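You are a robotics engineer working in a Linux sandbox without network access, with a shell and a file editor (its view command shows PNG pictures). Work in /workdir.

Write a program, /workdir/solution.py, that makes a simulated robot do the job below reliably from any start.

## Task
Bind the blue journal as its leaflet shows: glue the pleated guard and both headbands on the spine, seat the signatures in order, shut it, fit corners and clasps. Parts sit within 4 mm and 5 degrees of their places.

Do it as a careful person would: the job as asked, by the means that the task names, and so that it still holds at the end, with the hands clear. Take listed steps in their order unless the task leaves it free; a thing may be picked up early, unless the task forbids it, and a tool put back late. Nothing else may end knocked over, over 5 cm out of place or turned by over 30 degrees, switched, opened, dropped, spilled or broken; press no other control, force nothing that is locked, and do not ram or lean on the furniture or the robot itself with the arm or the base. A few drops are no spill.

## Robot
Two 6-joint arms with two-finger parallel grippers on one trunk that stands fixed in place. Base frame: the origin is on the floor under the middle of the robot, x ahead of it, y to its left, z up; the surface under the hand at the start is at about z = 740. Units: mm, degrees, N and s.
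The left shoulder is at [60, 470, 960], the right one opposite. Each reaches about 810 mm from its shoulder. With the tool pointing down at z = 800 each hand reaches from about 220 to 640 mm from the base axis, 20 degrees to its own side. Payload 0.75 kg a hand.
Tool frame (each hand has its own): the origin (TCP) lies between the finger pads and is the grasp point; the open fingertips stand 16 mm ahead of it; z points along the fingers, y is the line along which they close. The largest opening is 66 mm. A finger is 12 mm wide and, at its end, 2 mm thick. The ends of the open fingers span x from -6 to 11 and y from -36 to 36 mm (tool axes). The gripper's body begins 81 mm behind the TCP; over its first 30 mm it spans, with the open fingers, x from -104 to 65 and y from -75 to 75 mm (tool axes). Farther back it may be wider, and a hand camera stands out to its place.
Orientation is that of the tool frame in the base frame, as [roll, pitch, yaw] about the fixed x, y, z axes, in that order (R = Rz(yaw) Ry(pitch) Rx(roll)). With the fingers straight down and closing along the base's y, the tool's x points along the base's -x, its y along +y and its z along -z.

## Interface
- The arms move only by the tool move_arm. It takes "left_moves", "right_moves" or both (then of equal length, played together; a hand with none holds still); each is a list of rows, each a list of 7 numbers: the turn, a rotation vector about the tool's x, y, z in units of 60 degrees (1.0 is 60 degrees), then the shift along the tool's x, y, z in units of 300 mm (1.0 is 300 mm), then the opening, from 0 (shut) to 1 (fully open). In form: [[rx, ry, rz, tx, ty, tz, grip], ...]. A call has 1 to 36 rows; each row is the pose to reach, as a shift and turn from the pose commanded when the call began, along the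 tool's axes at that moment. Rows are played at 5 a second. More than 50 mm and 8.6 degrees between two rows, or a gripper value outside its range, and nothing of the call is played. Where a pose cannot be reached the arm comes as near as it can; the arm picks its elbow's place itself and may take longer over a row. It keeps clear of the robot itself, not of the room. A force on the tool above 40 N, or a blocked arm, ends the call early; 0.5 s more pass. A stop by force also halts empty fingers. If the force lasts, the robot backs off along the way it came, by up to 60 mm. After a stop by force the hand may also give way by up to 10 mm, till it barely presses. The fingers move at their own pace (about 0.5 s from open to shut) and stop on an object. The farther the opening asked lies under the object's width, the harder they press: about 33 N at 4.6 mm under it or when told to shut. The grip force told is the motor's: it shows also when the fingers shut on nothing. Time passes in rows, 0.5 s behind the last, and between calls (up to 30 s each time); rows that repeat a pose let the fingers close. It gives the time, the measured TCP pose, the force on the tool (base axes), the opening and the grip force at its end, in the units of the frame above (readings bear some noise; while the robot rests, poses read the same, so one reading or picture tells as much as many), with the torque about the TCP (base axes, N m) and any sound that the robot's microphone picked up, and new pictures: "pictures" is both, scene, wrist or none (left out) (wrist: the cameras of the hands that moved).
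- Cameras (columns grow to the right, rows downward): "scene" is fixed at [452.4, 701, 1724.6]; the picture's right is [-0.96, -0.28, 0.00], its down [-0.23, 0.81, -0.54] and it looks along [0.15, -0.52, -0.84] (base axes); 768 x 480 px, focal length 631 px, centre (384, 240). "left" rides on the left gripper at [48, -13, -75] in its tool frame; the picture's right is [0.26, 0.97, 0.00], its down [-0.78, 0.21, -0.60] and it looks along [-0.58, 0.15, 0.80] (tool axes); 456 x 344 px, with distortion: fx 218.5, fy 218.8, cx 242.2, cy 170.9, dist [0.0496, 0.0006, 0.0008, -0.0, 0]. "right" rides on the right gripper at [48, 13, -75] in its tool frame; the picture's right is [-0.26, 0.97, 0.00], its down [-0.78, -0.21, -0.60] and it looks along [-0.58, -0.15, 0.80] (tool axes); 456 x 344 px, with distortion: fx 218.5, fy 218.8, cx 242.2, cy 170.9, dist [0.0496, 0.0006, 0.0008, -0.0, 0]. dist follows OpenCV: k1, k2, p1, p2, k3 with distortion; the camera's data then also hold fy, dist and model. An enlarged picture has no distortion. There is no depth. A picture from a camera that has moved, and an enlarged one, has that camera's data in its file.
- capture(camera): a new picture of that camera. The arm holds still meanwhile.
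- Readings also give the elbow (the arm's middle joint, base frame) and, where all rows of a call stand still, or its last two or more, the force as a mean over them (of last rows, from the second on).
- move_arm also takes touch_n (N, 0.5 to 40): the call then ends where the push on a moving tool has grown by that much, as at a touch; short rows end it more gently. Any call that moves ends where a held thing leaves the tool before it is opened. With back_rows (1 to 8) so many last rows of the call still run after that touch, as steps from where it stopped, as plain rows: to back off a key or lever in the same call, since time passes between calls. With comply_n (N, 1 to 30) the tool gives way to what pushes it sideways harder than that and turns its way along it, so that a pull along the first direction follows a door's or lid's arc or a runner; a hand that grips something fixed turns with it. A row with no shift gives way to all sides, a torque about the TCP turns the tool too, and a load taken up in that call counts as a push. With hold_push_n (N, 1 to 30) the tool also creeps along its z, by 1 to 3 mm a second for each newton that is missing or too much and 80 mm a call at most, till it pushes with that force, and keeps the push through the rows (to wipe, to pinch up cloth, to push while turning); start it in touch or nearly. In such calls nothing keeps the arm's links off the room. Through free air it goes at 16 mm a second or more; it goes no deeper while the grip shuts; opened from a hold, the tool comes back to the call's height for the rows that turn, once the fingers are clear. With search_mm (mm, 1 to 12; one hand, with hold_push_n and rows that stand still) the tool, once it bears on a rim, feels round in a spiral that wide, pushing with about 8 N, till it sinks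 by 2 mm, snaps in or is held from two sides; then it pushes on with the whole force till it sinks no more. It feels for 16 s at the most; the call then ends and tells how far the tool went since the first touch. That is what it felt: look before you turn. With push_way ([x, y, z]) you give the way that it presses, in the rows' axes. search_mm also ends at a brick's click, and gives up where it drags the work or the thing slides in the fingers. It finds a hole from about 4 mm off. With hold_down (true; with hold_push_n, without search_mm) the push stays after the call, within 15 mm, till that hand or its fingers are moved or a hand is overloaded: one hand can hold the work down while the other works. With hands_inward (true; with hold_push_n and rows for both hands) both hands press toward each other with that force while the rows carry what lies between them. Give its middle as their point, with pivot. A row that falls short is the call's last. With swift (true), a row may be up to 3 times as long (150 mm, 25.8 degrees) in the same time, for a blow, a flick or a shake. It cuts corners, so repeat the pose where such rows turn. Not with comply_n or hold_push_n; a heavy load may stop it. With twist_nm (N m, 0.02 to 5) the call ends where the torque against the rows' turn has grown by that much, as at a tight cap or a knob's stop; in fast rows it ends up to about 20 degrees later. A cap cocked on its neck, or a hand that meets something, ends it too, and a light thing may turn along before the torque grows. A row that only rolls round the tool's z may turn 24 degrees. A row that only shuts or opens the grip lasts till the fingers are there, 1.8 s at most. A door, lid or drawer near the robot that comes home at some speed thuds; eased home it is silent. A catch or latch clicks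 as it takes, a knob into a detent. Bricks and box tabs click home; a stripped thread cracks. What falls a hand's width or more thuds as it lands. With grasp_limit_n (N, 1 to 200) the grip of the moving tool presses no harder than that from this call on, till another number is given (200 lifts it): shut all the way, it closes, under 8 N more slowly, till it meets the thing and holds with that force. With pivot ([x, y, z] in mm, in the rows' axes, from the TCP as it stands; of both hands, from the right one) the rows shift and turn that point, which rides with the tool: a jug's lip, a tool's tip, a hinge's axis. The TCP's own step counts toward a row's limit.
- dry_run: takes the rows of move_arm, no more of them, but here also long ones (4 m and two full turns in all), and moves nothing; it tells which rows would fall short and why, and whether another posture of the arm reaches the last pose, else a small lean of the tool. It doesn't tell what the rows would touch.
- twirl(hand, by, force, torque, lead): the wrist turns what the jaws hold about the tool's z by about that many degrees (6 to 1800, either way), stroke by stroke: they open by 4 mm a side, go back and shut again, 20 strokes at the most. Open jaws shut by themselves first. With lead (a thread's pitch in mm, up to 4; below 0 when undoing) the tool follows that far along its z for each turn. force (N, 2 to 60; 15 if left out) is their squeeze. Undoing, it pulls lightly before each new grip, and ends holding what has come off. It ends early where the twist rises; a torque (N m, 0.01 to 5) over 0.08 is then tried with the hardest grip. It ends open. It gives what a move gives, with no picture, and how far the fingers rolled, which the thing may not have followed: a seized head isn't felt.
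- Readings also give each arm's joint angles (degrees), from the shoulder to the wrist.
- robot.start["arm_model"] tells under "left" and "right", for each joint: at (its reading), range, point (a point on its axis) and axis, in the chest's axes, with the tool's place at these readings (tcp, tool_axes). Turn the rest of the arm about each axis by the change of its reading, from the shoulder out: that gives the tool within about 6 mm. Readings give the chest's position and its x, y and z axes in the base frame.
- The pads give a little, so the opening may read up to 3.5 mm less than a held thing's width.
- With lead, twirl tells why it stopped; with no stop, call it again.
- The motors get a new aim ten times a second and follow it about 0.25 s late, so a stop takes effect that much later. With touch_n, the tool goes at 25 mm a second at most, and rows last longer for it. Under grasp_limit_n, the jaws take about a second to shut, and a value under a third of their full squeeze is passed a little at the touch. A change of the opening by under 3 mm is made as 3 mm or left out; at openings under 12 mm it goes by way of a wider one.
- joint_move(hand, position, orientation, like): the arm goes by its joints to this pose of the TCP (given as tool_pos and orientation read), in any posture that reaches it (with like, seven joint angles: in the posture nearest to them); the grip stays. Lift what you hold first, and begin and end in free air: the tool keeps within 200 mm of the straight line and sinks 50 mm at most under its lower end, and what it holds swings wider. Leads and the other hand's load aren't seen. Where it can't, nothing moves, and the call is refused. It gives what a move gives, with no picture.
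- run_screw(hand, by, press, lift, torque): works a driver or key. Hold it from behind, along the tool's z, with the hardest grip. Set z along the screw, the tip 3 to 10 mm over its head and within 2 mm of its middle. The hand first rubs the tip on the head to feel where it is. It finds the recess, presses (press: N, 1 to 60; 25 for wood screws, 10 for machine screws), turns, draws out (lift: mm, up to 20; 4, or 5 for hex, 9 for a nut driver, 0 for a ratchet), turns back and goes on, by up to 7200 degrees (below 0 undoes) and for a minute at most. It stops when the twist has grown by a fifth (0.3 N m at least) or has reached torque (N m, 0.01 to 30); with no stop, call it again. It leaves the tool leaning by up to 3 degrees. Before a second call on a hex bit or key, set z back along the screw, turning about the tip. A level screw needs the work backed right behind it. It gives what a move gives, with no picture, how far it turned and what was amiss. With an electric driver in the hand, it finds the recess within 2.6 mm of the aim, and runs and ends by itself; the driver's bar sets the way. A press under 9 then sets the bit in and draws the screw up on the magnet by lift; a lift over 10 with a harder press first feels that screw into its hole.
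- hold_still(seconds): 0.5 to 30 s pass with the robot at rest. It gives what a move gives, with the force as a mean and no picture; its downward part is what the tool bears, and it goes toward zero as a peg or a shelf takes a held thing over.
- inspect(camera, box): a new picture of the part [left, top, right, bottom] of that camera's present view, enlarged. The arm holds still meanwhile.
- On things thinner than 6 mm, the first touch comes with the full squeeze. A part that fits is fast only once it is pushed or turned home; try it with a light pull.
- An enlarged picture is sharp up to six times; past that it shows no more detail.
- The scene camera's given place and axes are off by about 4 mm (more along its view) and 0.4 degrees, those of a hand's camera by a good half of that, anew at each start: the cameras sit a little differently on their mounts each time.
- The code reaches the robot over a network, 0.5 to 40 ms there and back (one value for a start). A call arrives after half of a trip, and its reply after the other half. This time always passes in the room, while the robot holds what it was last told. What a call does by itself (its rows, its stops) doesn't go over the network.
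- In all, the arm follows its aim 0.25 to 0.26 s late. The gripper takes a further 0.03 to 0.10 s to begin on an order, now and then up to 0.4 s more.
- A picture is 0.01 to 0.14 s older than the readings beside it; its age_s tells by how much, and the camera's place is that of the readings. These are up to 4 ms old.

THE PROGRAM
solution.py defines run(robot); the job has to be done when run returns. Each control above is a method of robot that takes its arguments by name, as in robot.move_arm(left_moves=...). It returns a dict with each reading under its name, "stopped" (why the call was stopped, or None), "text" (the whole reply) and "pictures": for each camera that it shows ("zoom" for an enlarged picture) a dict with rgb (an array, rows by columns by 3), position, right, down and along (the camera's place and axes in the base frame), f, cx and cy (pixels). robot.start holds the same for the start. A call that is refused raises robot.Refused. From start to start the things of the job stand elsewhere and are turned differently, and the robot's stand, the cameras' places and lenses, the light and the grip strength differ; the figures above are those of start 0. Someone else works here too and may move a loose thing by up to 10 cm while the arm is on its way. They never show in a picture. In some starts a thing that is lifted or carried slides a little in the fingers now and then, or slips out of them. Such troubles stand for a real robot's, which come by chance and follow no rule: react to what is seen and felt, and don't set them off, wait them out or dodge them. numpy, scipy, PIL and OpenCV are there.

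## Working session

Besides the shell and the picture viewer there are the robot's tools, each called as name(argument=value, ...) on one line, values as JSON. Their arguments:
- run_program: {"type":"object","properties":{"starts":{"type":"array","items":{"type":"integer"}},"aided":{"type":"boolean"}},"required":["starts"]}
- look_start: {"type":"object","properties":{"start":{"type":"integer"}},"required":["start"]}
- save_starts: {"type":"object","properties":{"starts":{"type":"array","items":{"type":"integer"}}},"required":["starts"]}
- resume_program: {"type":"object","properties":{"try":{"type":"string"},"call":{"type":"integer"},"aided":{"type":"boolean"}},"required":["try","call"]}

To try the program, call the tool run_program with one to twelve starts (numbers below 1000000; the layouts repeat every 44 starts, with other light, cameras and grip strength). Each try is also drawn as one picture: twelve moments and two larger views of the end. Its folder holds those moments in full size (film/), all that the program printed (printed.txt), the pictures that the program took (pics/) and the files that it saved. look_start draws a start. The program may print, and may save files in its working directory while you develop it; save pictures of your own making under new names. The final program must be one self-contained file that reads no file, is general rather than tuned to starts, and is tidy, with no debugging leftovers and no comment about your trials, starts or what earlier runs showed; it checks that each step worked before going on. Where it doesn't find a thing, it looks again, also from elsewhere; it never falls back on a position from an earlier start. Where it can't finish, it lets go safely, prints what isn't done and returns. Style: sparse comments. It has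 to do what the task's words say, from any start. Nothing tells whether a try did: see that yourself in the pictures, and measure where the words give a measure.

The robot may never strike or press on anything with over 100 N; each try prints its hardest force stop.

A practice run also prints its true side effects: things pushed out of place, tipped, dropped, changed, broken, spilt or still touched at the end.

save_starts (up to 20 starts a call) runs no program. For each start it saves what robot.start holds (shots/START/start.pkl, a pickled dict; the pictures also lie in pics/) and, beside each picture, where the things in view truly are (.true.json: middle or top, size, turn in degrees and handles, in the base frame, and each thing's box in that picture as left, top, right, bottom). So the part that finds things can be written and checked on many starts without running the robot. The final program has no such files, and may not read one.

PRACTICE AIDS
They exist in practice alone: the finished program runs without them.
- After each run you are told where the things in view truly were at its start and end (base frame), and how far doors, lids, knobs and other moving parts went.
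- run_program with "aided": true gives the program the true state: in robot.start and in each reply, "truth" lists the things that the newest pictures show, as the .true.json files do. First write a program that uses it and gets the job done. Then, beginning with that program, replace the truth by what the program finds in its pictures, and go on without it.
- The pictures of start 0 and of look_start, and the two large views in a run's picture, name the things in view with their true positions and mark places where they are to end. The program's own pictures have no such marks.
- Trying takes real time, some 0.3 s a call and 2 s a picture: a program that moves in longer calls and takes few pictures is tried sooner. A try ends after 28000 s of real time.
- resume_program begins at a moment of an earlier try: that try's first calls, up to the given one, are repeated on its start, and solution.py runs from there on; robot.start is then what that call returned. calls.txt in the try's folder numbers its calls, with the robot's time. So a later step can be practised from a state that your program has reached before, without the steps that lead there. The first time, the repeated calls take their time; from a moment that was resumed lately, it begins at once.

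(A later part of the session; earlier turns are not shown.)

run_program(starts=[1100,1101,1102,1103,1104,1105,1106,1107,1108,1109,1110,1111], aided=true)

```text
start 1100: the program ran to its end; ended at 1433 s after 1200 calls; force stops 0; side effects: none; picture: runs/069_start1100/film.png
truly, at the start (base frame, mm): pleated guard middle [556.0, -114.0, 757.0], turned -103.0 degrees; striped headband middle [451.0, -246.0, 756.0], turned 173.0 degrees; striped headband middle [504.0, -296.0, 756.0], turned 102.0 degrees; red tabbed signature middle [492.0, 339.0, 800.0], turned -90.0 degrees; yellow tabbed signature middle [492.0, 263.0, 800.0], turned -90.0 degrees; green tabbed signature middle [492.0, 415.0, 800.0], turned -90.0 degrees; blue tabbed signature middle [492.0, 301.0, 800.0], turned -90.0 degrees; purple tabbed signature middle [492.0, 377.0, 800.0], turned -90.0 degrees; brass corner middle [442.0, -220.0, 776.0], turned -90.0 degrees; brass corner middle [373.0, -220.0, 776.0], turned 90.0 degrees; brass corner middle [442.0, -280.0, 776.0], turned -90.0 degrees; brass corner middle [373.0, -280.0, 776.0], turned 90.0 degrees; brass clasp middle [407.0, -135.0, 760.0], turned -86.0 degrees; brass clasp middle [357.0, -135.0, 760.0], turned -95.0 degrees; case back board middle [502.0, -14.0, 772.0], turned to -0.0 degrees (shut 90.0, open 0.0); case front board middle [502.0, 144.0, 772.0], turned to -0.0 degrees (shut 90.0, open 0.0)
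truly, at the end (base frame, mm): pleated guard middle [501.0, 60.0, 783.0], turned 92.0 degrees; striped headband middle [420.0, 60.0, 782.0], turned -88.0 degrees; red tabbed signature middle [500.0, 74.0, 829.0], turned -88.0 degrees; yellow tabbed signature middle [500.0, 67.0, 829.0], turned -88.0 degrees; green tabbed signature middle [500.0, 61.0, 829.0], turned -88.0 degrees; blue tabbed signature middle [502.0, 55.0, 829.0], turned -88.0 degrees; purple tabbed signature middle [501.0, 45.0, 829.0], turned -88.0 degrees; brass corner middle [425.0, 83.0, 874.0], turned 92.0 degrees; brass corner middle [575.0, 87.0, 874.0], turned -88.0 degrees; brass corner middle [427.0, 33.0, 874.0], turned 92.0 degrees; brass corner middle [577.0, 37.0, 874.0], turned -88.0 degrees; brass clasp middle [469.0, 59.0, 879.0], turned 92.0 degrees; brass clasp middle [533.0, 61.0, 879.0], turned 93.0 degrees; nozzle glue bottle middle [566.0, -273.0, 813.0], turned -90.0 degrees; case front board middle [500.0, 85.0, 830.0], turned to 90.0 degrees (shut 90.0, open 0.0); case back board middle [502.0, 35.0, 830.0], turned to 90.2 degrees (shut 90.0, open 0.0)
truly, parts that move: case back board turns from 90 (shut) to 0 (open) degrees: -0 at the start, -0 to 90.7 on the way, 90.2 at the end; case front board turns from 90 (shut) to 0 (open) degrees: -0 at the start, -0 to 90.5 on the way, 90 at the end
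The journal is bound.

start 1101: the program ran to its end; ended at 1607 s after 1406 calls; force stops 0; side effects: none; picture: runs/069_start1101/film.png
truly, at the start (base frame, mm): pleated guard middle [527.0, -120.0, 757.0], turned -88.0 degrees; striped headband middle [472.0, -336.0, 753.0], turned 83.0 degrees; striped headband middle [511.0, -335.0, 753.0], turned -99.0 degrees; red tabbed signature middle [492.0, 339.0, 800.0], turned -90.0 degrees; yellow tabbed signature middle [492.0, 263.0, 800.0], turned -90.0 degrees; green tabbed signature middle [492.0, 415.0, 800.0], turned -90.0 degrees; blue tabbed signature middle [492.0, 301.0, 800.0], turned -90.0 degrees; purple tabbed signature middle [492.0, 377.0, 800.0], turned -90.0 degrees; brass corner middle [441.0, -220.0, 776.0], turned -90.0 degrees; brass corner middle [373.0, -220.0, 776.0], turned 90.0 degrees; brass corner middle [441.0, -280.0, 776.0], turned -90.0 degrees; brass corner middle [373.0, -280.0, 776.0], turned 90.0 degrees; brass clasp middle [407.0, -135.0, 760.0], turned -86.0 degrees; brass clasp middle [357.0, -135.0, 760.0], turned -95.0 degrees; case back board middle [502.0, -14.0, 772.0], turned to -0.0 degrees (shut 90.0, open 0.0); blue journal case middle [502.0, 65.0, 772.0], turned -90.0 degrees
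truly, at the end (base frame, mm): pleated guard middle [505.0, 64.0, 783.0], turned -89.0 degrees; striped headband middle [424.0, 63.0, 782.0], turned -89.0 degrees; red tabbed signature middle [505.0, 81.0, 829.0], turned -89.0 degrees; yellow tabbed signature middle [505.0, 74.0, 829.0], turned -89.0 degrees; green tabbed signature middle [505.0, 67.0, 829.0], turned -89.0 degrees; blue tabbed signature middle [506.0, 60.0, 829.0], turned -89.0 degrees; purple tabbed signature middle [506.0, 50.0, 829.0], turned -89.0 degrees; brass corner middle [429.0, 90.0, 874.0], turned 91.0 degrees; brass corner middle [580.0, 93.0, 874.0], turned -88.0 degrees; brass corner middle [579.0, 43.0, 874.0], turned -89.0 degrees; brass corner middle [428.0, 39.0, 874.0], turned 92.0 degrees; brass clasp middle [536.0, 67.0, 879.0], turned 91.0 degrees; brass clasp middle [471.0, 65.0, 879.0], turned 91.0 degrees; case front board middle [503.0, 91.0, 830.0], turned to 89.1 degrees (shut 90.0, open 0.0); case back board middle [505.0, 40.0, 830.0], turned to 90.7 degrees (shut 90.0, open 0.0); nozzle glue bottle middle [571.0, -271.0, 813.0], turned -90.0 degrees
truly, parts that move: case back board turns from 90 (shut) to 0 (open) degrees: -0 at the start, -0 to 91.5 on the way, 90.7 at the end; case front board turns from 90 (shut) to 0 (open) degrees: -0 at the start, -0 to 90.7 on the way, 89.1 at the end
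The journal is bound.

start 1102: the program ran to its end; ended at 1506 s after 1287 calls; force stops 0; side effects: none; picture: runs/069_start1102/film.png
truly, at the start (base frame, mm): pleated guard middle [336.0, -61.0, 757.0], turned -177.0 degrees; striped headband middle [630.0, -282.0, 754.0], turned 166.0 degrees; striped headband middle [510.0, -234.0, 756.0], turned 59.0 degrees; red tabbed signature middle [492.0, 289.0, 800.0], turned -90.0 degrees; yellow tabbed signature middle [492.0, 213.0, 800.0], turned -90.0 degrees; green tabbed signature middle [492.0, 365.0, 800.0], turned -90.0 degrees; blue tabbed signature middle [492.0, 251.0, 800.0], turned -90.0 degrees; purple tabbed signature middle [492.0, 327.0, 800.0], turned -90.0 degrees; brass corner middle [441.0, -270.0, 776.0], turned -90.0 degrees; brass corner middle [373.0, -270.0, 776.0], turned 90.0 degrees; brass corner middle [441.0, -330.0, 776.0], turned -90.0 degrees; brass corner middle [373.0, -330.0, 776.0], turned 90.0 degrees; brass clasp middle [407.0, -185.0, 760.0], turned -86.0 degrees; brass clasp middle [357.0, -185.0, 760.0], turned -95.0 degrees; case back board middle [502.0, -64.0, 772.0], turned to -0.0 degrees (shut 90.0, open 0.0); case front board middle [502.0, 94.0, 772.0], turned to -0.0 degrees (shut 90.0, open 0.0)
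truly, at the end (base frame, mm): pleated guard middle [503.0, 15.0, 783.0], turned 90.0 degrees; striped headband middle [422.0, 15.0, 782.0], turned -90.0 degrees; red tabbed signature middle [503.0, 29.0, 829.0], turned -90.0 degrees; yellow tabbed signature middle [503.0, 22.0, 829.0], turned -90.0 degrees; green tabbed signature middle [503.0, 15.0, 829.0], turned -90.0 degrees; blue tabbed signature middle [503.0, 8.0, 829.0], turned -90.0 degrees; purple tabbed signature middle [504.0, 1.0, 829.0], turned -90.0 degrees; brass corner middle [578.0, 41.0, 874.0], turned -90.0 degrees; brass corner middle [427.0, 40.0, 874.0], turned 91.0 degrees; brass corner middle [427.0, -10.0, 874.0], turned 90.0 degrees; brass corner middle [578.0, -9.0, 874.0], turned -90.0 degrees; brass clasp middle [534.0, 16.0, 879.0], turned 90.0 degrees; brass clasp middle [470.0, 16.0, 879.0], turned 90.0 degrees; case front board middle [503.0, 41.0, 830.0], turned to 90.0 degrees (shut 90.0, open 0.0); nozzle glue bottle middle [567.0, -320.0, 813.0], turned -90.0 degrees; case back board middle [503.0, -9.0, 830.0], turned to 90.1 degrees (shut 90.0, open 0.0)
truly, parts that move: case back board turns from 90 (shut) to 0 (open) degrees: -0 at the start, -0 to 91 on the way, 90.1 at the end; case front board turns from 90 (shut) to 0 (open) degrees: -0 at the start, -0 to 90.3 on the way, 90 at the end
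The journal is bound.

start 1103: the program ran to its end; ended at 2933 s after 2420 calls; force stops 0; side effects: none; picture: runs/069_start1103/film.png
truly, at the start (base frame, mm): pleated guard middle [591.0, -164.0, 757.0], turned 102.0 degrees; striped headband middle [525.0, -363.0, 756.0], turned -160.0 degrees; striped headband middle [571.0, -245.0, 756.0], turned -46.0 degrees; red tabbed signature middle [542.0, 289.0, 800.0], turned -90.0 degrees; yellow tabbed signature middle [542.0, 213.0, 800.0], turned -90.0 degrees; green tabbed signature middle [542.0, 365.0, 800.0], turned -90.0 degrees; blue tabbed signature middle [542.0, 251.0, 800.0], turned -90.0 degrees; purple tabbed signature middle [542.0, 327.0, 800.0], turned -90.0 degrees; brass corner middle [491.0, -270.0, 776.0], turned -90.0 degrees; brass corner middle [423.0, -270.0, 776.0], turned 90.0 degrees; brass corner middle [491.0, -330.0, 776.0], turned -90.0 degrees; brass corner middle [423.0, -330.0, 776.0], turned 90.0 degrees; brass clasp middle [457.0, -185.0, 760.0], turned -86.0 degrees; brass clasp middle [407.0, -185.0, 760.0], turned -95.0 degrees; case back board middle [552.0, -64.0, 772.0], turned to -0.0 degrees (shut 90.0, open 0.0); nozzle glue bottle middle [617.0, -320.0, 813.0], turned -90.0 degrees
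truly, at the end (base frame, mm): pleated guard middle [548.0, 13.0, 783.0], turned -89.0 degrees; striped headband middle [467.0, 13.0, 782.0], turned 91.0 degrees; red tabbed signature middle [547.0, 28.0, 829.0], turned -89.0 degrees; yellow tabbed signature middle [548.0, 22.0, 829.0], turned -89.0 degrees; green tabbed signature middle [548.0, 13.0, 829.0], turned -89.0 degrees; blue tabbed signature middle [548.0, 7.0, 829.0], turned -89.0 degrees; purple tabbed signature middle [549.0, 1.0, 829.0], turned -89.0 degrees; brass corner middle [491.0, -272.0, 776.0], turned -90.0 degrees; brass corner middle [422.0, -273.0, 776.0], turned 90.0 degrees; brass corner middle [492.0, -332.0, 776.0], turned -90.0 degrees; brass corner middle [423.0, -333.0, 776.0], turned 90.0 degrees; brass clasp middle [517.0, 26.0, 876.0], turned 91.0 degrees; brass clasp middle [580.0, 26.0, 877.0], turned 91.0 degrees; nozzle glue bottle middle [617.0, -322.0, 813.0], turned -90.0 degrees; case front board middle [548.0, 45.0, 829.0], turned to 83.8 degrees (shut 90.0, open 0.0)
truly, parts that move: case back board turns from 90 (shut) to 0 (open) degrees: -0 at the start, -0 to 90.1 on the way, -0 at the end; case front board turns from 90 (shut) to 0 (open) degrees: -0 at the start, -0 to 90.2 on the way, 83.8 at the end
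Not done: a clasp; a corner; a corner; a corner; a corner; the last squaring of the boards

start 1104: the program ran to its end; ended at 1785 s after 1514 calls; force stops 0; side effects: none; picture: runs/069_start1104/film.png
truly, at the start (base frame, mm): pleated guard middle [527.0, -70.0, 757.0], turned -88.0 degrees; striped headband middle [499.0, -185.0, 756.0], turned 135.0 degrees; striped headband middle [534.0, -141.0, 756.0], turned -148.0 degrees; red tabbed signature middle [492.0, 389.0, 800.0], turned -90.0 degrees; yellow tabbed signature middle [492.0, 313.0, 800.0], turned -90.0 degrees; green tabbed signature middle [492.0, 465.0, 800.0], turned -90.0 degrees; blue tabbed signature middle [492.0, 351.0, 800.0], turned -90.0 degrees; purple tabbed signature middle [492.0, 427.0, 800.0], turned -90.0 degrees; brass corner middle [441.0, -170.0, 776.0], turned -90.0 degrees; brass corner middle [373.0, -170.0, 776.0], turned 90.0 degrees; brass corner middle [441.0, -230.0, 776.0], turned -90.0 degrees; brass corner middle [373.0, -230.0, 776.0], turned 90.0 degrees; brass clasp middle [407.0, -85.0, 760.0], turned -86.0 degrees; brass clasp middle [345.0, -103.0, 756.0], turned -27.0 degrees; nozzle glue bottle middle [567.0, -220.0, 813.0], turned -90.0 degrees; case back board middle [502.0, 36.0, 772.0], turned to -0.0 degrees (shut 90.0, open 0.0)
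truly, at the end (base frame, mm): pleated guard middle [502.0, 124.0, 783.0], turned -91.0 degrees; striped headband middle [421.0, 124.0, 782.0], turned -90.0 degrees; red tabbed signature middle [501.0, 140.0, 829.0], turned -91.0 degrees; yellow tabbed signature middle [501.0, 133.0, 829.0], turned -91.0 degrees; green tabbed signature middle [501.0, 126.0, 829.0], turned -91.0 degrees; blue tabbed signature middle [502.0, 119.0, 829.0], turned -91.0 degrees; purple tabbed signature middle [501.0, 109.0, 829.0], turned -91.0 degrees; brass corner middle [427.0, 149.0, 874.0], turned 90.0 degrees; brass corner middle [578.0, 148.0, 874.0], turned -90.0 degrees; brass corner middle [578.0, 99.0, 874.0], turned -90.0 degrees; brass corner middle [427.0, 99.0, 874.0], turned 91.0 degrees; brass clasp middle [534.0, 124.0, 879.0], turned 90.0 degrees; brass clasp middle [471.0, 124.0, 879.0], turned -91.0 degrees; black collar middle [595.0, -465.0, 746.0], turned -90.0 degrees; nozzle glue bottle middle [568.0, -216.0, 813.0], turned -90.0 degrees; wing nut middle [627.0, -420.0, 751.0], turned -10.0 degrees
truly, parts that move: case back board turns from 90 (shut) to 0 (open) degrees: -0 at the start, -0 to 91.7 on the way, 90.1 at the end; case front board turns from 90 (shut) to 0 (open) degrees: -0 at the start, -0 to 91.3 on the way, 90.6 at the end
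The journal is bound.

start 1105: the program ran to its end; ended at 1601 s after 1335 calls; force stops 0; side effects: none; picture: runs/069_start1105/film.png
truly, at the start (base frame, mm): pleated guard middle [294.0, 178.0, 757.0], turned -1.0 degrees; striped headband middle [445.0, -225.0, 756.0], turned 6.0 degrees; striped headband middle [571.0, -193.0, 756.0], turned 67.0 degrees; red tabbed signature middle [442.0, 389.0, 800.0], turned -90.0 degrees; yellow tabbed signature middle [442.0, 313.0, 800.0], turned -90.0 degrees; green tabbed signature middle [442.0, 465.0, 800.0], turned -90.0 degrees; blue tabbed signature middle [442.0, 351.0, 800.0], turned -90.0 degrees; purple tabbed signature middle [442.0, 427.0, 800.0], turned -90.0 degrees; brass corner middle [391.0, -170.0, 776.0], turned -90.0 degrees; brass corner middle [323.0, -170.0, 776.0], turned 90.0 degrees; brass corner middle [391.0, -230.0, 776.0], turned -90.0 degrees; brass corner middle [323.0, -230.0, 776.0], turned 90.0 degrees; brass clasp middle [357.0, -85.0, 760.0], turned -86.0 degrees; brass clasp middle [307.0, -85.0, 760.0], turned -95.0 degrees; case front board middle [452.0, 194.0, 772.0], turned to -0.0 degrees (shut 90.0, open 0.0); case back board middle [452.0, 36.0, 772.0], turned to -0.0 degrees (shut 90.0, open 0.0)
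truly, at the end (base frame, mm): pleated guard middle [453.0, 113.0, 783.0], turned -89.0 degrees; striped headband middle [371.0, 113.0, 782.0], turned -89.0 degrees; red tabbed signature middle [453.0, 130.0, 829.0], turned -89.0 degrees; yellow tabbed signature middle [452.0, 123.0, 829.0], turned -89.0 degrees; green tabbed signature middle [452.0, 113.0, 829.0], turned -89.0 degrees; blue tabbed signature middle [452.0, 106.0, 829.0], turned -89.0 degrees; purple tabbed signature middle [453.0, 99.0, 829.0], turned -89.0 degrees; brass corner middle [377.0, 137.0, 874.0], turned 91.0 degrees; brass corner middle [529.0, 141.0, 874.0], turned -89.0 degrees; brass corner middle [528.0, 91.0, 874.0], turned -88.0 degrees; brass corner middle [378.0, 88.0, 874.0], turned 91.0 degrees; brass clasp middle [486.0, 116.0, 879.0], turned 91.0 degrees; brass clasp middle [420.0, 114.0, 879.0], turned 91.0 degrees; case front board middle [452.0, 139.0, 830.0], turned to 89.8 degrees (shut 90.0, open 0.0); case back board middle [453.0, 89.0, 830.0], turned to 90.4 degrees (shut 90.0, open 0.0); black collar middle [545.0, -465.0, 746.0], turned -90.0 degrees
truly, parts that move: case front board turns from 90 (shut) to 0 (open) degrees: -0 at the start, -0 to 90.5 on the way, 89.8 at the end; case back board turns from 90 (shut) to 0 (open) degrees: -0 at the start, -0 to 91.6 on the way, 90.4 at the end
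The journal is bound.

start 1106: the program ran to its end; ended at 1384 s after 1197 calls; force stops 0; side effects: none; picture: runs/069_start1106/film.png
truly, at the start (base frame, mm): pleated guard middle [477.0, -120.0, 757.0], turned -88.0 degrees; striped headband middle [548.0, -213.0, 756.0], turned 36.0 degrees; striped headband middle [596.0, -230.0, 748.0], turned 102.0 degrees; red tabbed signature middle [442.0, 339.0, 800.0], turned -90.0 degrees; yellow tabbed signature middle [442.0, 263.0, 800.0], turned -90.0 degrees; green tabbed signature middle [442.0, 415.0, 800.0], turned -90.0 degrees; blue tabbed signature middle [442.0, 301.0, 800.0], turned -90.0 degrees; purple tabbed signature middle [442.0, 377.0, 800.0], turned -90.0 degrees; brass corner middle [391.0, -220.0, 776.0], turned -90.0 degrees; brass corner middle [323.0, -220.0, 776.0], turned 90.0 degrees; brass corner middle [391.0, -280.0, 776.0], turned -90.0 degrees; brass corner middle [323.0, -280.0, 776.0], turned 90.0 degrees; brass clasp middle [357.0, -135.0, 760.0], turned -86.0 degrees; brass clasp middle [307.0, -135.0, 760.0], turned -95.0 degrees; case back board middle [452.0, -14.0, 772.0], turned to -0.0 degrees (shut 90.0, open 0.0); blue journal case middle [452.0, 65.0, 772.0], turned -90.0 degrees
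truly, at the end (base frame, mm): striped headband middle [374.0, 67.0, 782.0], turned -89.0 degrees; red tabbed signature middle [454.0, 82.0, 829.0], turned -89.0 degrees; yellow tabbed signature middle [454.0, 77.0, 829.0], turned -89.0 degrees; green tabbed signature middle [454.0, 70.0, 829.0], turned -89.0 degrees; blue tabbed signature middle [454.0, 63.0, 829.0], turned -89.0 degrees; purple tabbed signature middle [454.0, 54.0, 829.0], turned -89.0 degrees; brass corner middle [378.0, 92.0, 874.0], turned 92.0 degrees; brass corner middle [529.0, 95.0, 874.0], turned -89.0 degrees; brass corner middle [528.0, 46.0, 874.0], turned -89.0 degrees; brass corner middle [378.0, 44.0, 874.0], turned 91.0 degrees; brass clasp middle [486.0, 70.0, 879.0], turned 91.0 degrees; brass clasp middle [421.0, 68.0, 879.0], turned 91.0 degrees; case front board middle [453.0, 93.0, 830.0], turned to 90.2 degrees (shut 90.0, open 0.0); black collar middle [545.0, -515.0, 746.0], turned -90.0 degrees; case back board middle [454.0, 44.0, 830.0], turned to 90.7 degrees (shut 90.0, open 0.0); blue journal case middle [454.0, 69.0, 772.0], turned -89.0 degrees
truly, parts that move: case back board turns from 90 (shut) to 0 (open) degrees: -0 at the start, -0 to 90.8 on the way, 90.7 at the end; case front board turns from 90 (shut) to 0 (open) degrees: -0 at the start, -0 to 90.8 on the way, 90.2 at the end
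The journal is bound.

start 1107: the program ran to its end; ended at 1420 s after 1202 calls; force stops 0; side effects: none; picture: runs/069_start1107/film.png
truly, at the start (base frame, mm): pleated guard middle [527.0, -120.0, 757.0], turned -88.0 degrees; striped headband middle [575.0, -311.0, 756.0], turned 160.0 degrees; striped headband middle [530.0, -205.0, 756.0], turned -174.0 degrees; red tabbed signature middle [492.0, 339.0, 800.0], turned -90.0 degrees; yellow tabbed signature middle [492.0, 263.0, 800.0], turned -90.0 degrees; green tabbed signature middle [492.0, 415.0, 800.0], turned -90.0 degrees; blue tabbed signature middle [492.0, 301.0, 800.0], turned -90.0 degrees; purple tabbed signature middle [492.0, 377.0, 800.0], turned -90.0 degrees; brass corner middle [441.0, -220.0, 776.0], turned -90.0 degrees; brass corner middle [373.0, -220.0, 776.0], turned 90.0 degrees; brass corner middle [441.0, -280.0, 776.0], turned -90.0 degrees; brass corner middle [373.0, -280.0, 776.0], turned 90.0 degrees; brass clasp middle [407.0, -135.0, 760.0], turned -86.0 degrees; brass clasp middle [357.0, -135.0, 760.0], turned -95.0 degrees; case back board middle [502.0, -14.0, 772.0], turned to -0.0 degrees (shut 90.0, open 0.0); nozzle glue bottle middle [567.0, -270.0, 813.0], turned -90.0 degrees
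truly, at the end (base frame, mm): pleated guard middle [501.0, 62.0, 783.0], turned 91.0 degrees; striped headband middle [421.0, 61.0, 782.0], turned 89.0 degrees; red tabbed signature middle [501.0, 79.0, 829.0], turned -89.0 degrees; yellow tabbed signature middle [500.0, 71.0, 829.0], turned -89.0 degrees; green tabbed signature middle [501.0, 64.0, 829.0], turned -89.0 degrees; blue tabbed signature middle [501.0, 57.0, 829.0], turned -89.0 degrees; purple tabbed signature middle [501.0, 47.0, 829.0], turned -89.0 degrees; brass corner middle [424.0, 86.0, 874.0], turned 91.0 degrees; brass corner middle [576.0, 90.0, 874.0], turned -89.0 degrees; brass corner middle [575.0, 39.0, 874.0], turned -89.0 degrees; brass corner middle [425.0, 37.0, 874.0], turned 91.0 degrees; brass clasp middle [469.0, 63.0, 879.0], turned 91.0 degrees; brass clasp middle [532.0, 64.0, 879.0], turned 91.0 degrees; nozzle glue bottle middle [568.0, -272.0, 813.0], turned -90.0 degrees; case front board middle [500.0, 88.0, 830.0], turned to 89.6 degrees (shut 90.0, open 0.0); case back board middle [501.0, 38.0, 830.0], turned to 90.1 degrees (shut 90.0, open 0.0)
truly, parts that move: case back board turns from 90 (shut) to 0 (open) degrees: -0 at the start, -0 to 90.9 on the way, 90.1 at the end; case front board turns from 90 (shut) to 0 (open) degrees: -0 at the start, -0 to 91 on the way, 89.6 at the end
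The journal is bound.

start 1108: the program ran to its end; ended at 1513 s after 1303 calls; force stops 0; side effects: none; picture: runs/069_start1108/film.png
truly, at the start (base frame, mm): pleated guard middle [477.0, -70.0, 757.0], turned -88.0 degrees; striped headband middle [431.0, -270.0, 756.0], turned -143.0 degrees; striped headband middle [568.0, -195.0, 756.0], turned -4.0 degrees; red tabbed signature middle [442.0, 389.0, 800.0], turned -90.0 degrees; yellow tabbed signature middle [442.0, 313.0, 800.0], turned -90.0 degrees; green tabbed signature middle [442.0, 465.0, 800.0], turned -90.0 degrees; blue tabbed signature middle [442.0, 351.0, 800.0], turned -90.0 degrees; purple tabbed signature middle [442.0, 427.0, 800.0], turned -90.0 degrees; brass corner middle [391.0, -170.0, 776.0], turned -90.0 degrees; brass corner middle [323.0, -170.0, 776.0], turned 90.0 degrees; brass corner middle [391.0, -230.0, 776.0], turned -90.0 degrees; brass corner middle [323.0, -230.0, 776.0], turned 90.0 degrees; brass clasp middle [357.0, -85.0, 760.0], turned -86.0 degrees; brass clasp middle [307.0, -85.0, 760.0], turned -95.0 degrees; nozzle glue bottle middle [517.0, -220.0, 813.0], turned -90.0 degrees; case back board middle [452.0, 36.0, 772.0], turned to -0.0 degrees (shut 90.0, open 0.0)
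truly, at the end (base frame, mm): pleated guard middle [454.0, 112.0, 783.0], turned -89.0 degrees; striped headband middle [373.0, 111.0, 782.0], turned 91.0 degrees; red tabbed signature middle [454.0, 126.0, 829.0], turned -89.0 degrees; yellow tabbed signature middle [454.0, 119.0, 829.0], turned -89.0 degrees; green tabbed signature middle [453.0, 113.0, 829.0], turned -89.0 degrees; blue tabbed signature middle [454.0, 107.0, 829.0], turned -89.0 degrees; purple tabbed signature middle [455.0, 100.0, 829.0], turned -89.0 degrees; brass corner middle [377.0, 136.0, 874.0], turned 91.0 degrees; brass corner middle [529.0, 139.0, 874.0], turned -89.0 degrees; brass corner middle [529.0, 90.0, 874.0], turned -89.0 degrees; brass corner middle [378.0, 87.0, 874.0], turned 92.0 degrees; brass clasp middle [486.0, 113.0, 879.0], turned 91.0 degrees; brass clasp middle [422.0, 112.0, 879.0], turned 91.0 degrees; nozzle glue bottle middle [519.0, -221.0, 813.0], turned -90.0 degrees; case front board middle [453.0, 138.0, 830.0], turned to 90.3 degrees (shut 90.0, open 0.0); case back board middle [454.0, 88.0, 830.0], turned to 90.4 degrees (shut 90.0, open 0.0)
truly, parts that move: case back board turns from 90 (shut) to 0 (open) degrees: -0 at the start, -0 to 90.7 on the way, 90.4 at the end; case front board turns from 90 (shut) to 0 (open) degrees: -0 at the start, -0 to 90.5 on the way, 90.3 at the end
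The journal is bound.

start 1109: the program ran to its end; ended at 1656 s after 1406 calls; force stops 0; side effects: none; picture: runs/069_start1109/film.png
truly, at the start (base frame, mm): pleated guard middle [477.0, -70.0, 757.0], turned -88.0 degrees; striped headband middle [594.0, -148.0, 744.0], turned -126.0 degrees; striped headband middle [459.0, -204.0, 756.0], turned 90.0 degrees; red tabbed signature middle [442.0, 389.0, 800.0], turned -90.0 degrees; yellow tabbed signature middle [442.0, 313.0, 800.0], turned -90.0 degrees; green tabbed signature middle [442.0, 465.0, 800.0], turned -90.0 degrees; blue tabbed signature middle [442.0, 351.0, 800.0], turned -90.0 degrees; purple tabbed signature middle [442.0, 427.0, 800.0], turned -90.0 degrees; brass corner middle [391.0, -170.0, 776.0], turned -90.0 degrees; brass corner middle [323.0, -170.0, 776.0], turned 90.0 degrees; brass corner middle [391.0, -230.0, 776.0], turned -90.0 degrees; brass corner middle [323.0, -230.0, 776.0], turned 90.0 degrees; brass clasp middle [357.0, -85.0, 760.0], turned -86.0 degrees; brass clasp middle [307.0, -85.0, 760.0], turned -95.0 degrees; case front board middle [452.0, 194.0, 772.0], turned to -0.0 degrees (shut 90.0, open 0.0); case back board middle [452.0, 36.0, 772.0], turned to -0.0 degrees (shut 90.0, open 0.0)
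truly, at the end (base frame, mm): pleated guard middle [454.0, 114.0, 783.0], turned -89.0 degrees; striped headband middle [373.0, 114.0, 782.0], turned 90.0 degrees; red tabbed signature middle [453.0, 130.0, 829.0], turned -89.0 degrees; yellow tabbed signature middle [453.0, 121.0, 829.0], turned -89.0 degrees; green tabbed signature middle [453.0, 113.0, 829.0], turned -89.0 degrees; blue tabbed signature middle [453.0, 106.0, 829.0], turned -89.0 degrees; purple tabbed signature middle [454.0, 99.0, 829.0], turned -89.0 degrees; brass corner middle [378.0, 139.0, 874.0], turned 91.0 degrees; brass corner middle [529.0, 140.0, 874.0], turned -89.0 degrees; brass corner middle [530.0, 91.0, 874.0], turned -89.0 degrees; brass corner middle [377.0, 90.0, 874.0], turned 91.0 degrees; brass clasp middle [421.0, 116.0, 879.0], turned 91.0 degrees; brass clasp middle [485.0, 116.0, 879.0], turned 91.0 degrees; nozzle glue bottle middle [518.0, -220.0, 813.0], turned -90.0 degrees; case front board middle [453.0, 140.0, 830.0], turned to 89.9 degrees (shut 90.0, open 0.0); case back board middle [454.0, 90.0, 830.0], turned to 90.5 degrees (shut 90.0, open 0.0)
truly, parts that move: case front board turns from 90 (shut) to 0 (open) degrees: -0 at the start, -0 to 90.3 on the way, 89.9 at the end; case back board turns from 90 (shut) to 0 (open) degrees: -0 at the start, -1.2 to 92 on the way, 90.5 at the end
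The journal is bound.

start 1110: the program ran to its end; ended at 1596 s after 1387 calls; force stops 0; side effects: none; picture: runs/069_start1110/film.png
truly, at the start (base frame, mm): pleated guard middle [477.0, -70.0, 757.0], turned -88.0 degrees; striped headband middle [451.0, -159.0, 756.0], turned -160.0 degrees; striped headband middle [586.0, -190.0, 753.0], turned 25.0 degrees; red tabbed signature middle [442.0, 389.0, 800.0], turned -90.0 degrees; yellow tabbed signature middle [442.0, 313.0, 800.0], turned -90.0 degrees; green tabbed signature middle [442.0, 465.0, 800.0], turned -90.0 degrees; blue tabbed signature middle [442.0, 351.0, 800.0], turned -90.0 degrees; purple tabbed signature middle [442.0, 427.0, 800.0], turned -90.0 degrees; brass corner middle [391.0, -170.0, 776.0], turned -90.0 degrees; brass corner middle [323.0, -170.0, 776.0], turned 90.0 degrees; brass corner middle [391.0, -230.0, 776.0], turned -90.0 degrees; brass corner middle [323.0, -230.0, 776.0], turned 90.0 degrees; brass clasp middle [357.0, -85.0, 760.0], turned -86.0 degrees; brass clasp middle [307.0, -85.0, 760.0], turned -95.0 degrees; case back board middle [452.0, 36.0, 772.0], turned to -0.0 degrees (shut 90.0, open 0.0); blue journal case middle [452.0, 115.0, 772.0], turned -90.0 degrees
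truly, at the end (base frame, mm): striped headband middle [372.0, 124.0, 782.0], turned -87.0 degrees; red tabbed signature middle [453.0, 144.0, 829.0], turned -87.0 degrees; yellow tabbed signature middle [453.0, 137.0, 829.0], turned -87.0 degrees; green tabbed signature middle [454.0, 127.0, 829.0], turned -87.0 degrees; blue tabbed signature middle [454.0, 120.0, 829.0], turned -87.0 degrees; purple tabbed signature middle [455.0, 113.0, 829.0], turned -87.0 degrees; brass corner middle [376.0, 149.0, 874.0], turned 93.0 degrees; brass corner middle [527.0, 157.0, 874.0], turned -87.0 degrees; brass corner middle [529.0, 108.0, 874.0], turned -87.0 degrees; brass corner middle [378.0, 100.0, 874.0], turned 94.0 degrees; brass clasp middle [486.0, 131.0, 879.0], turned 93.0 degrees; brass clasp middle [422.0, 128.0, 879.0], turned 93.0 degrees; case front board middle [452.0, 153.0, 830.0], turned to 90.1 degrees (shut 90.0, open 0.0); case back board middle [455.0, 104.0, 830.0], turned to 90.8 degrees (shut 90.0, open 0.0); black collar middle [545.0, -465.0, 746.0], turned -90.0 degrees; blue journal case middle [454.0, 128.0, 772.0], turned -87.0 degrees
truly, parts that move: case back board turns from 90 (shut) to 0 (open) degrees: -0 at the start, -0 to 91.2 on the way, 90.8 at the end; case front board turns from 90 (shut) to 0 (open) degrees: -0 at the start, -0 to 90.2 on the way, 90.1 at the end
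The journal is bound.

start 1111: the program ran to its end; ended at 1840 s after 1544 calls; force stops 0; side effects: none; picture: runs/069_start1111/film.png
truly, at the start (base frame, mm): pleated guard middle [577.0, -70.0, 757.0], turned -88.0 degrees; striped headband middle [693.0, -196.0, 744.0], turned 122.0 degrees; striped headband middle [564.0, -214.0, 756.0], turned 137.0 degrees; red tabbed signature middle [542.0, 389.0, 800.0], turned -90.0 degrees; yellow tabbed signature middle [542.0, 313.0, 800.0], turned -90.0 degrees; green tabbed signature middle [542.0, 465.0, 800.0], turned -90.0 degrees; blue tabbed signature middle [542.0, 351.0, 800.0], turned -90.0 degrees; purple tabbed signature middle [542.0, 427.0, 800.0], turned -90.0 degrees; brass corner middle [492.0, -170.0, 776.0], turned -90.0 degrees; brass corner middle [423.0, -170.0, 776.0], turned 90.0 degrees; brass corner middle [492.0, -230.0, 776.0], turned -90.0 degrees; brass corner middle [423.0, -230.0, 776.0], turned 90.0 degrees; brass clasp middle [457.0, -85.0, 760.0], turned -86.0 degrees; brass clasp middle [407.0, -85.0, 760.0], turned -95.0 degrees; case back board middle [552.0, 36.0, 772.0], turned to -0.0 degrees (shut 90.0, open 0.0); nozzle glue bottle middle [617.0, -220.0, 813.0], turned -90.0 degrees
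truly, at the end (base frame, mm): striped headband middle [470.0, 120.0, 782.0], turned -91.0 degrees; red tabbed signature middle [552.0, 134.0, 829.0], turned -91.0 degrees; yellow tabbed signature middle [552.0, 124.0, 829.0], turned -91.0 degrees; green tabbed signature middle [552.0, 117.0, 829.0], turned -91.0 degrees; blue tabbed signature middle [552.0, 110.0, 829.0], turned -91.0 degrees; purple tabbed signature middle [552.0, 101.0, 829.0], turned -91.0 degrees; brass corner middle [475.0, 143.0, 874.0], turned 90.0 degrees; brass corner middle [627.0, 142.0, 874.0], turned -91.0 degrees; brass corner middle [627.0, 92.0, 874.0], turned -90.0 degrees; brass corner middle [476.0, 94.0, 874.0], turned 89.0 degrees; brass clasp middle [583.0, 117.0, 879.0], turned 89.0 degrees; brass clasp middle [520.0, 119.0, 879.0], turned 89.0 degrees; case front board middle [552.0, 143.0, 830.0], turned to 90.0 degrees (shut 90.0, open 0.0); nozzle glue bottle middle [618.0, -221.0, 813.0], turned -90.0 degrees; case back board middle [551.0, 93.0, 830.0], turned to 90.0 degrees (shut 90.0, open 0.0); binding board middle [532.0, 114.0, 767.0], turned -90.0 degrees
truly, parts that move: case back board turns from 90 (shut) to 0 (open) degrees: -0 at the start, -0 to 90.7 on the way, 90 at the end; case front board turns from 90 (shut) to 0 (open) degrees: -0 at the start, -0 to 90.4 on the way, 90 at the end
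The journal is bound.
```

```bash
cd /workdir; python3 t70.py 069 | cut -c1-230; grep -h Trouble runs/069_start*/log.txt | sort | uniq -c | sort -rn; sed -n '/^== 11 /,$p' runs/069_start1103/log.txt | grep -vE '^  (look|down|opened|plan|find)' | cut -c1-190 | sed -E 's/-0\.0/0/g' | head -70
```

```text
069_start1100 G .0,.0 z9 B(out) 2.3,-0.3 1.3,2.3 cov 90.0 90.2 | S -.6,-.4 -.8,-.2 -1.0,1.0T1 .9,2.2T3 -.4,-.6 | C -.0,-.1 .0,.1 | K max 1.2 n4 z[100, 105]
069_start1101 G 1.0,-1.0 z9 B(out) 0.3,-0.3 cov 89.1 90.7 | S 1.3,1.6T3 1.2,1.8T3 1.0,2.0T3 1.9,2.2T3 1.7,-.6 | C .0,1.3 -1.0,.7 | K max 2.9 n4 z[100, 105]
069_start1102 G -.0,-1.0 z9 B(out) 1.3,-0.3 1.3,-0.7 cov 90.0 90.1 | S .0,-1.4 .0,-1.2 -.0,-1.0 -.0,-.8 1.0,-.6 | C -1.0,-.1 -1.0,.1 | K max 2.1 n4 z[100, 105]
069_start1103 G -.2,-1.0 z9 B(out) 2.1,0.2 1.5,-0.2T2 cov 83.8 | S -1.1,-.4 -.1,.8T1 -.2,-1.0 -.3,.2T2 .6,1.4T3 | C .9,12.3T7 -.1,11.7T4 | K max 326.0 n4 z[2, 102, 103]
069_start1105 G .3,-1.0 z9 B(out) 2.0,0.8 cov 89.8 90.4 | S .7,1.6T3 -.5,1.8T3 -.7,-1.0 -.8,-.8 .0,-.6 | C 1.4,1.3 -.7,.7 | K max 2.6 n4 z[100, 105]
069_start1106 G .3,-1.0 z9 B(out) 2.6,-1.5 -0.0,-0.5 cov 90.2 90.7 | S .6,-1.4 .5,.8T1 .4,1.0T3 .2,1.2T3 .1,-.6 | C .3,.4 -.7,-.4 | K max 1.8 n4 z[100, 105]
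069_start1107 G .5,-1.0 z9 B(out) -0.2,-0.4 1.8,-1.6 cov 89.6 90.1 | S .8,1.6T3 -.3,.8T3 .5,1.0T3 .4,1.2T3 .2,-1.6 | C .5,.6 -.5,.4 | K max 1.9 n4 z[100, 105]
069_start1108 G .5,-1.0 z9 B(out) 1.8,-0.6 0.8,-0.4 cov 90.3 90.4 | S .8,-1.4 .6,-1.2 -.5,.0T1 .4,1.2T3 1.2,1.4T3 | C .5,-.6 .5,-.4 | K max 1.5 n4 z[100, 105]
069_start1109 G .5,-1.0 z9 B(out) 1.8,-0.7 0.8,-0.3 cov 89.9 90.5 | S -.4,.6T3 -.5,-1.2 -.5,-2.0 -.6,-1.8 .4,-1.6 | C -.5,1.3 -.5,.7 | K max 2.2 n4 z[100, 105]
069_start1110 G .3,-1.0 z9 B(out) 1.7,-1.2 2.1,0.2 cov 90.1 90.8 | S .2,1.6T3 -.2,1.8T3 .3,-1.0 -.1,-.8 .6,-.6 | C .4,1.3 .4,1.6 | K max 2.5 n4 z[100, 105]
069_start1111 G .5,.0 z9 B(out) 2.8,-1.2 1.8,1.2 cov 90.0 90.0 | S .3,1.6T3 .4,-1.2 .5,-1.0 .6,-.8 .7,-2.6T3 | C -.5,-.7 .5,.7 | K max 2.2 n4 z[100, 105]
      5 Trouble: the binding board is not where it was
      4 Trouble: a clasp was not to be found
      3 Trouble: the purple signature does not go in
      2 Trouble: the headband is not where it was
      2 Trouble: the clasp does not sit right
      1 Trouble: the yellow signature does not go in
      1 Trouble: the green signature does not go in
      1 Trouble: the fingers missed the headband
      1 Trouble: the corner does not sit right
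== 11 shutting the front board call 1042 clock 1136 cpu 148
  shut manner=[0.0 0.0 40.0 0.0] cost=2.45
  cover share=0.85 angle=0.10 true [0.0, 0.0]
  cover share=0.87 angle=90.03 true [89.9, 0]
== 12 shutting the back board call 1062 clock 1168 cpu 150
  drag miss=[0.3 0.3 0.0 0.0 0.0 0.0] p=[441.3 -59.3 774.0]
  shut manner=[0.0 0.0 35.0 180.0] cost=2.42
  cover share=0.78 angle=-0.10 true [0]
  cover share=0.86 angle=89.52 true [89.2, 90.1]
== 13 squaring the boards call 1119 clock 1250 cpu 152
  square angles=[89.2 89.9] true [89.2, 90.1]
  sent away
  lower miss=[-0.1 0.4 -0.3 0.0 0.1 0.1]
  pressed miss=[0.6 -0.6 -1.4 0.0 0.2 -0.3] gap=54.60
  square angles=[90.2 90.0] true [90.2, 90.1]
== 14 a clasp call 1160 clock 1324 cpu 157
  lead 354 0.00 [-70.7 -163.3] clasp [-45.4 -167.5 -18.1] y101 T90
  lead 356 0.00 [-152.8 -265.3] clasp [-145.7 -257.7 -18.1] y85 T90
  lead 358 0.00 [-13.9 138.4] clasp [-13.8 131.3 -18.1] y109 T90
  lead 359 0.00 [-157.2 91.9] clasp [-140.9 77.3 -18.1] y132 T90
  lead 360 0.00 [-69.9 142.4] clasp [-74.4 133.7 -18.1] y160 T90
  lead 361 0.00 [-135.3 -115.5] clasp [-120.9 -120.8 -18.1] y107 T90
  lead 362 0.00 [-124.9 96.1] clasp [-138.3 94.4 -18.1] y9 T90
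  lead 364 0.00 [97.9 -219.0] clasp [88.0 -269.0 -18.1] y69 T90
  lead 365 0.29 [281.5 -208.7] clasp [297.5 -222.9 -26.1] y131 T90
  lead 366 0.00 [59.5 -226.8] clasp [58.9 -226.8 -18.1] y82 T90
  lead 367 0.00 [240.0 -463.7] clasp [253.3 -474.9 -26.1] y81 T90
  lead 368 0.00 [114.0 -233.4] clasp [104.2 -225.6 -18.1] y111 T90
  lead 370 0.00 [-150.1 -332.2] clasp [-141.4 -349.3 -20.2] y30 T76
  lead 371 0.35 [236.8 -463.1] clasp [254.5 -458.2 -22.1] y3 T0
  lead 372 0.00 [-51.9 -397.1] clasp [-45.3 -374.4 -18.1] y96 T90
  lead 373 0.48 [10.3 -397.3] clasp [2.2 -394.9 -17.4] y179 T11
  second 375 0.33 [2.2 -394.9] clasp [7.3 -393.4 -15.5] y178 T32
  lead 377 0.00 [89.3 -280.4] clasp [82.9 -287.1 -18.1] y64 T90
  lead 378 0.37 [232.5 -459.9] clasp [245.1 -469.2 -22.1] y148 T0
  lead 380 0.31 [282.8 -202.7] clasp [299.0 -214.8 -22.1] y114 T0
  lead 382 0.00 [-146.1 198.7] clasp [-135.0 189.6 -18.1] y103 T90
  lead 383 0.00 [-31.7 -145.3] clasp [-20.5 -149.5 -18.1] y132 T90
  lead 384 0.00 [-120.7 171.8] clasp [-128.9 163.0 -18.1] y161 T90
  lead 385 0.34 [282.0 -205.3] clasp [291.2 -218.7 -22.1] y143 T0
  lead 387 0.37 [90.5 -373.7] clasp [91.1 -362.0 -18.1] y92 T90
  lead 388 0.38 [-151.0 -304.6] clasp [-153.1 -307.2 -14.2] y90 T0
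  lead 389 0.00 [-127.2 31.2] clasp [-138.9 41.1 -18.1] y90 T90
  lead 391 0.00 [-12.1 140.6] clasp [-11.0 132.9 -18.1] y129 T90
  lead 392 0.00 [99.6 130.2] clasp [84.8 137.0 -18.1] y125 T90
  lead 393 0.00 [32.5 146.7] clasp [30.2 139.2 -18.1] y94 T90
  lead 394 0.00 [72.1 171.7] clasp [66.5 158.6 -18.1] y99 T90
  lead 395 0.00 [-147.6 251.0] clasp [-124.4 253.7 -18.1] y124 T90
  drag miss=[1.5 -2.6 0.0 0.0 0 0.2] p=[557.5 8.6 774.0]
  lead 403 0.32 [206.7 -388.5] clasp [204.6 -375.6 -22.1] y116 T0
  lead 404 0.00 [13.2 -225.1] clasp [21.1 -225.4 -18.1] y71 T90
  lead 405 0.00 [54.8 -217.2] clasp [47.7 -219.3 -18.1] y71 T90
  lead 406 0.00 [-41.4 -188.5] clasp [-36.3 -184.2 -18.1] y90 T90
  lead 407 0.00 [96.4 -220.8] clasp [72.9 -222.1 -18.1] y70 T90
  lead 409 0.36 [178.1 -286.8] clasp [187.1 -281.7 -26.1] y125 T90
  lead 410 0.00 [-80.0 -164.6] clasp [-74.0 -164.5 -18.1] y160 T90
  lead 411 0.00 [-136.6 -136.9] clasp [-137.2 -141.9 -18.1] y88 T90
  lead 412 0.38 [192.9 -246.3] clasp [187.7 -281.5 -26.1] y125 T90
  lead 413 0.47 [-153.7 -263.1] clasp [-156.2 -258.6 -14.2] y90 T0
  second 415 0.44 [-156.2 -258.6] clasp [-159.3 -259.1 -14.2] y90 T0
  lead 417 0.00 [-84.3 -144.3] clasp [-77.3 -143.5 -18.1] y111 T90
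  lead 418 0.00 [-135.0 -102.4] clasp [-136.6 -107.5 -18.1] y122 T90
  lead 419 0.00 [-73.6 148.6] clasp [-63.8 138.9 -18.1] y109 T90
  lead 420 0.00 [31.8 148.0] clasp [31.0 140.0 -18.1] y83 T90
  lead 421 0.00 [-140.0 -186.2] clasp [-139.5 -160.6 -18.1] y80 T90
  lead 423 0.00 [20.2 -194.3] clasp [27.3 -195.5 -18.1] y161 T90
  lead 424 0.31 [276.3 -248.2] clasp [288.0 -257.1 -22.2] y178 T0
  lead 425 0.00 [59.9 -215.6] clasp [58.8 -215.3 -18.1] y83 T90
  lead 426 0.00 [101.8 -223.1] clasp [105.2 -222.1 -18.1] y111 T90
  lead 427 0.00 [-23.4 -158.7] clasp [-33.2 -165.5 -18.1] y159 T90
```

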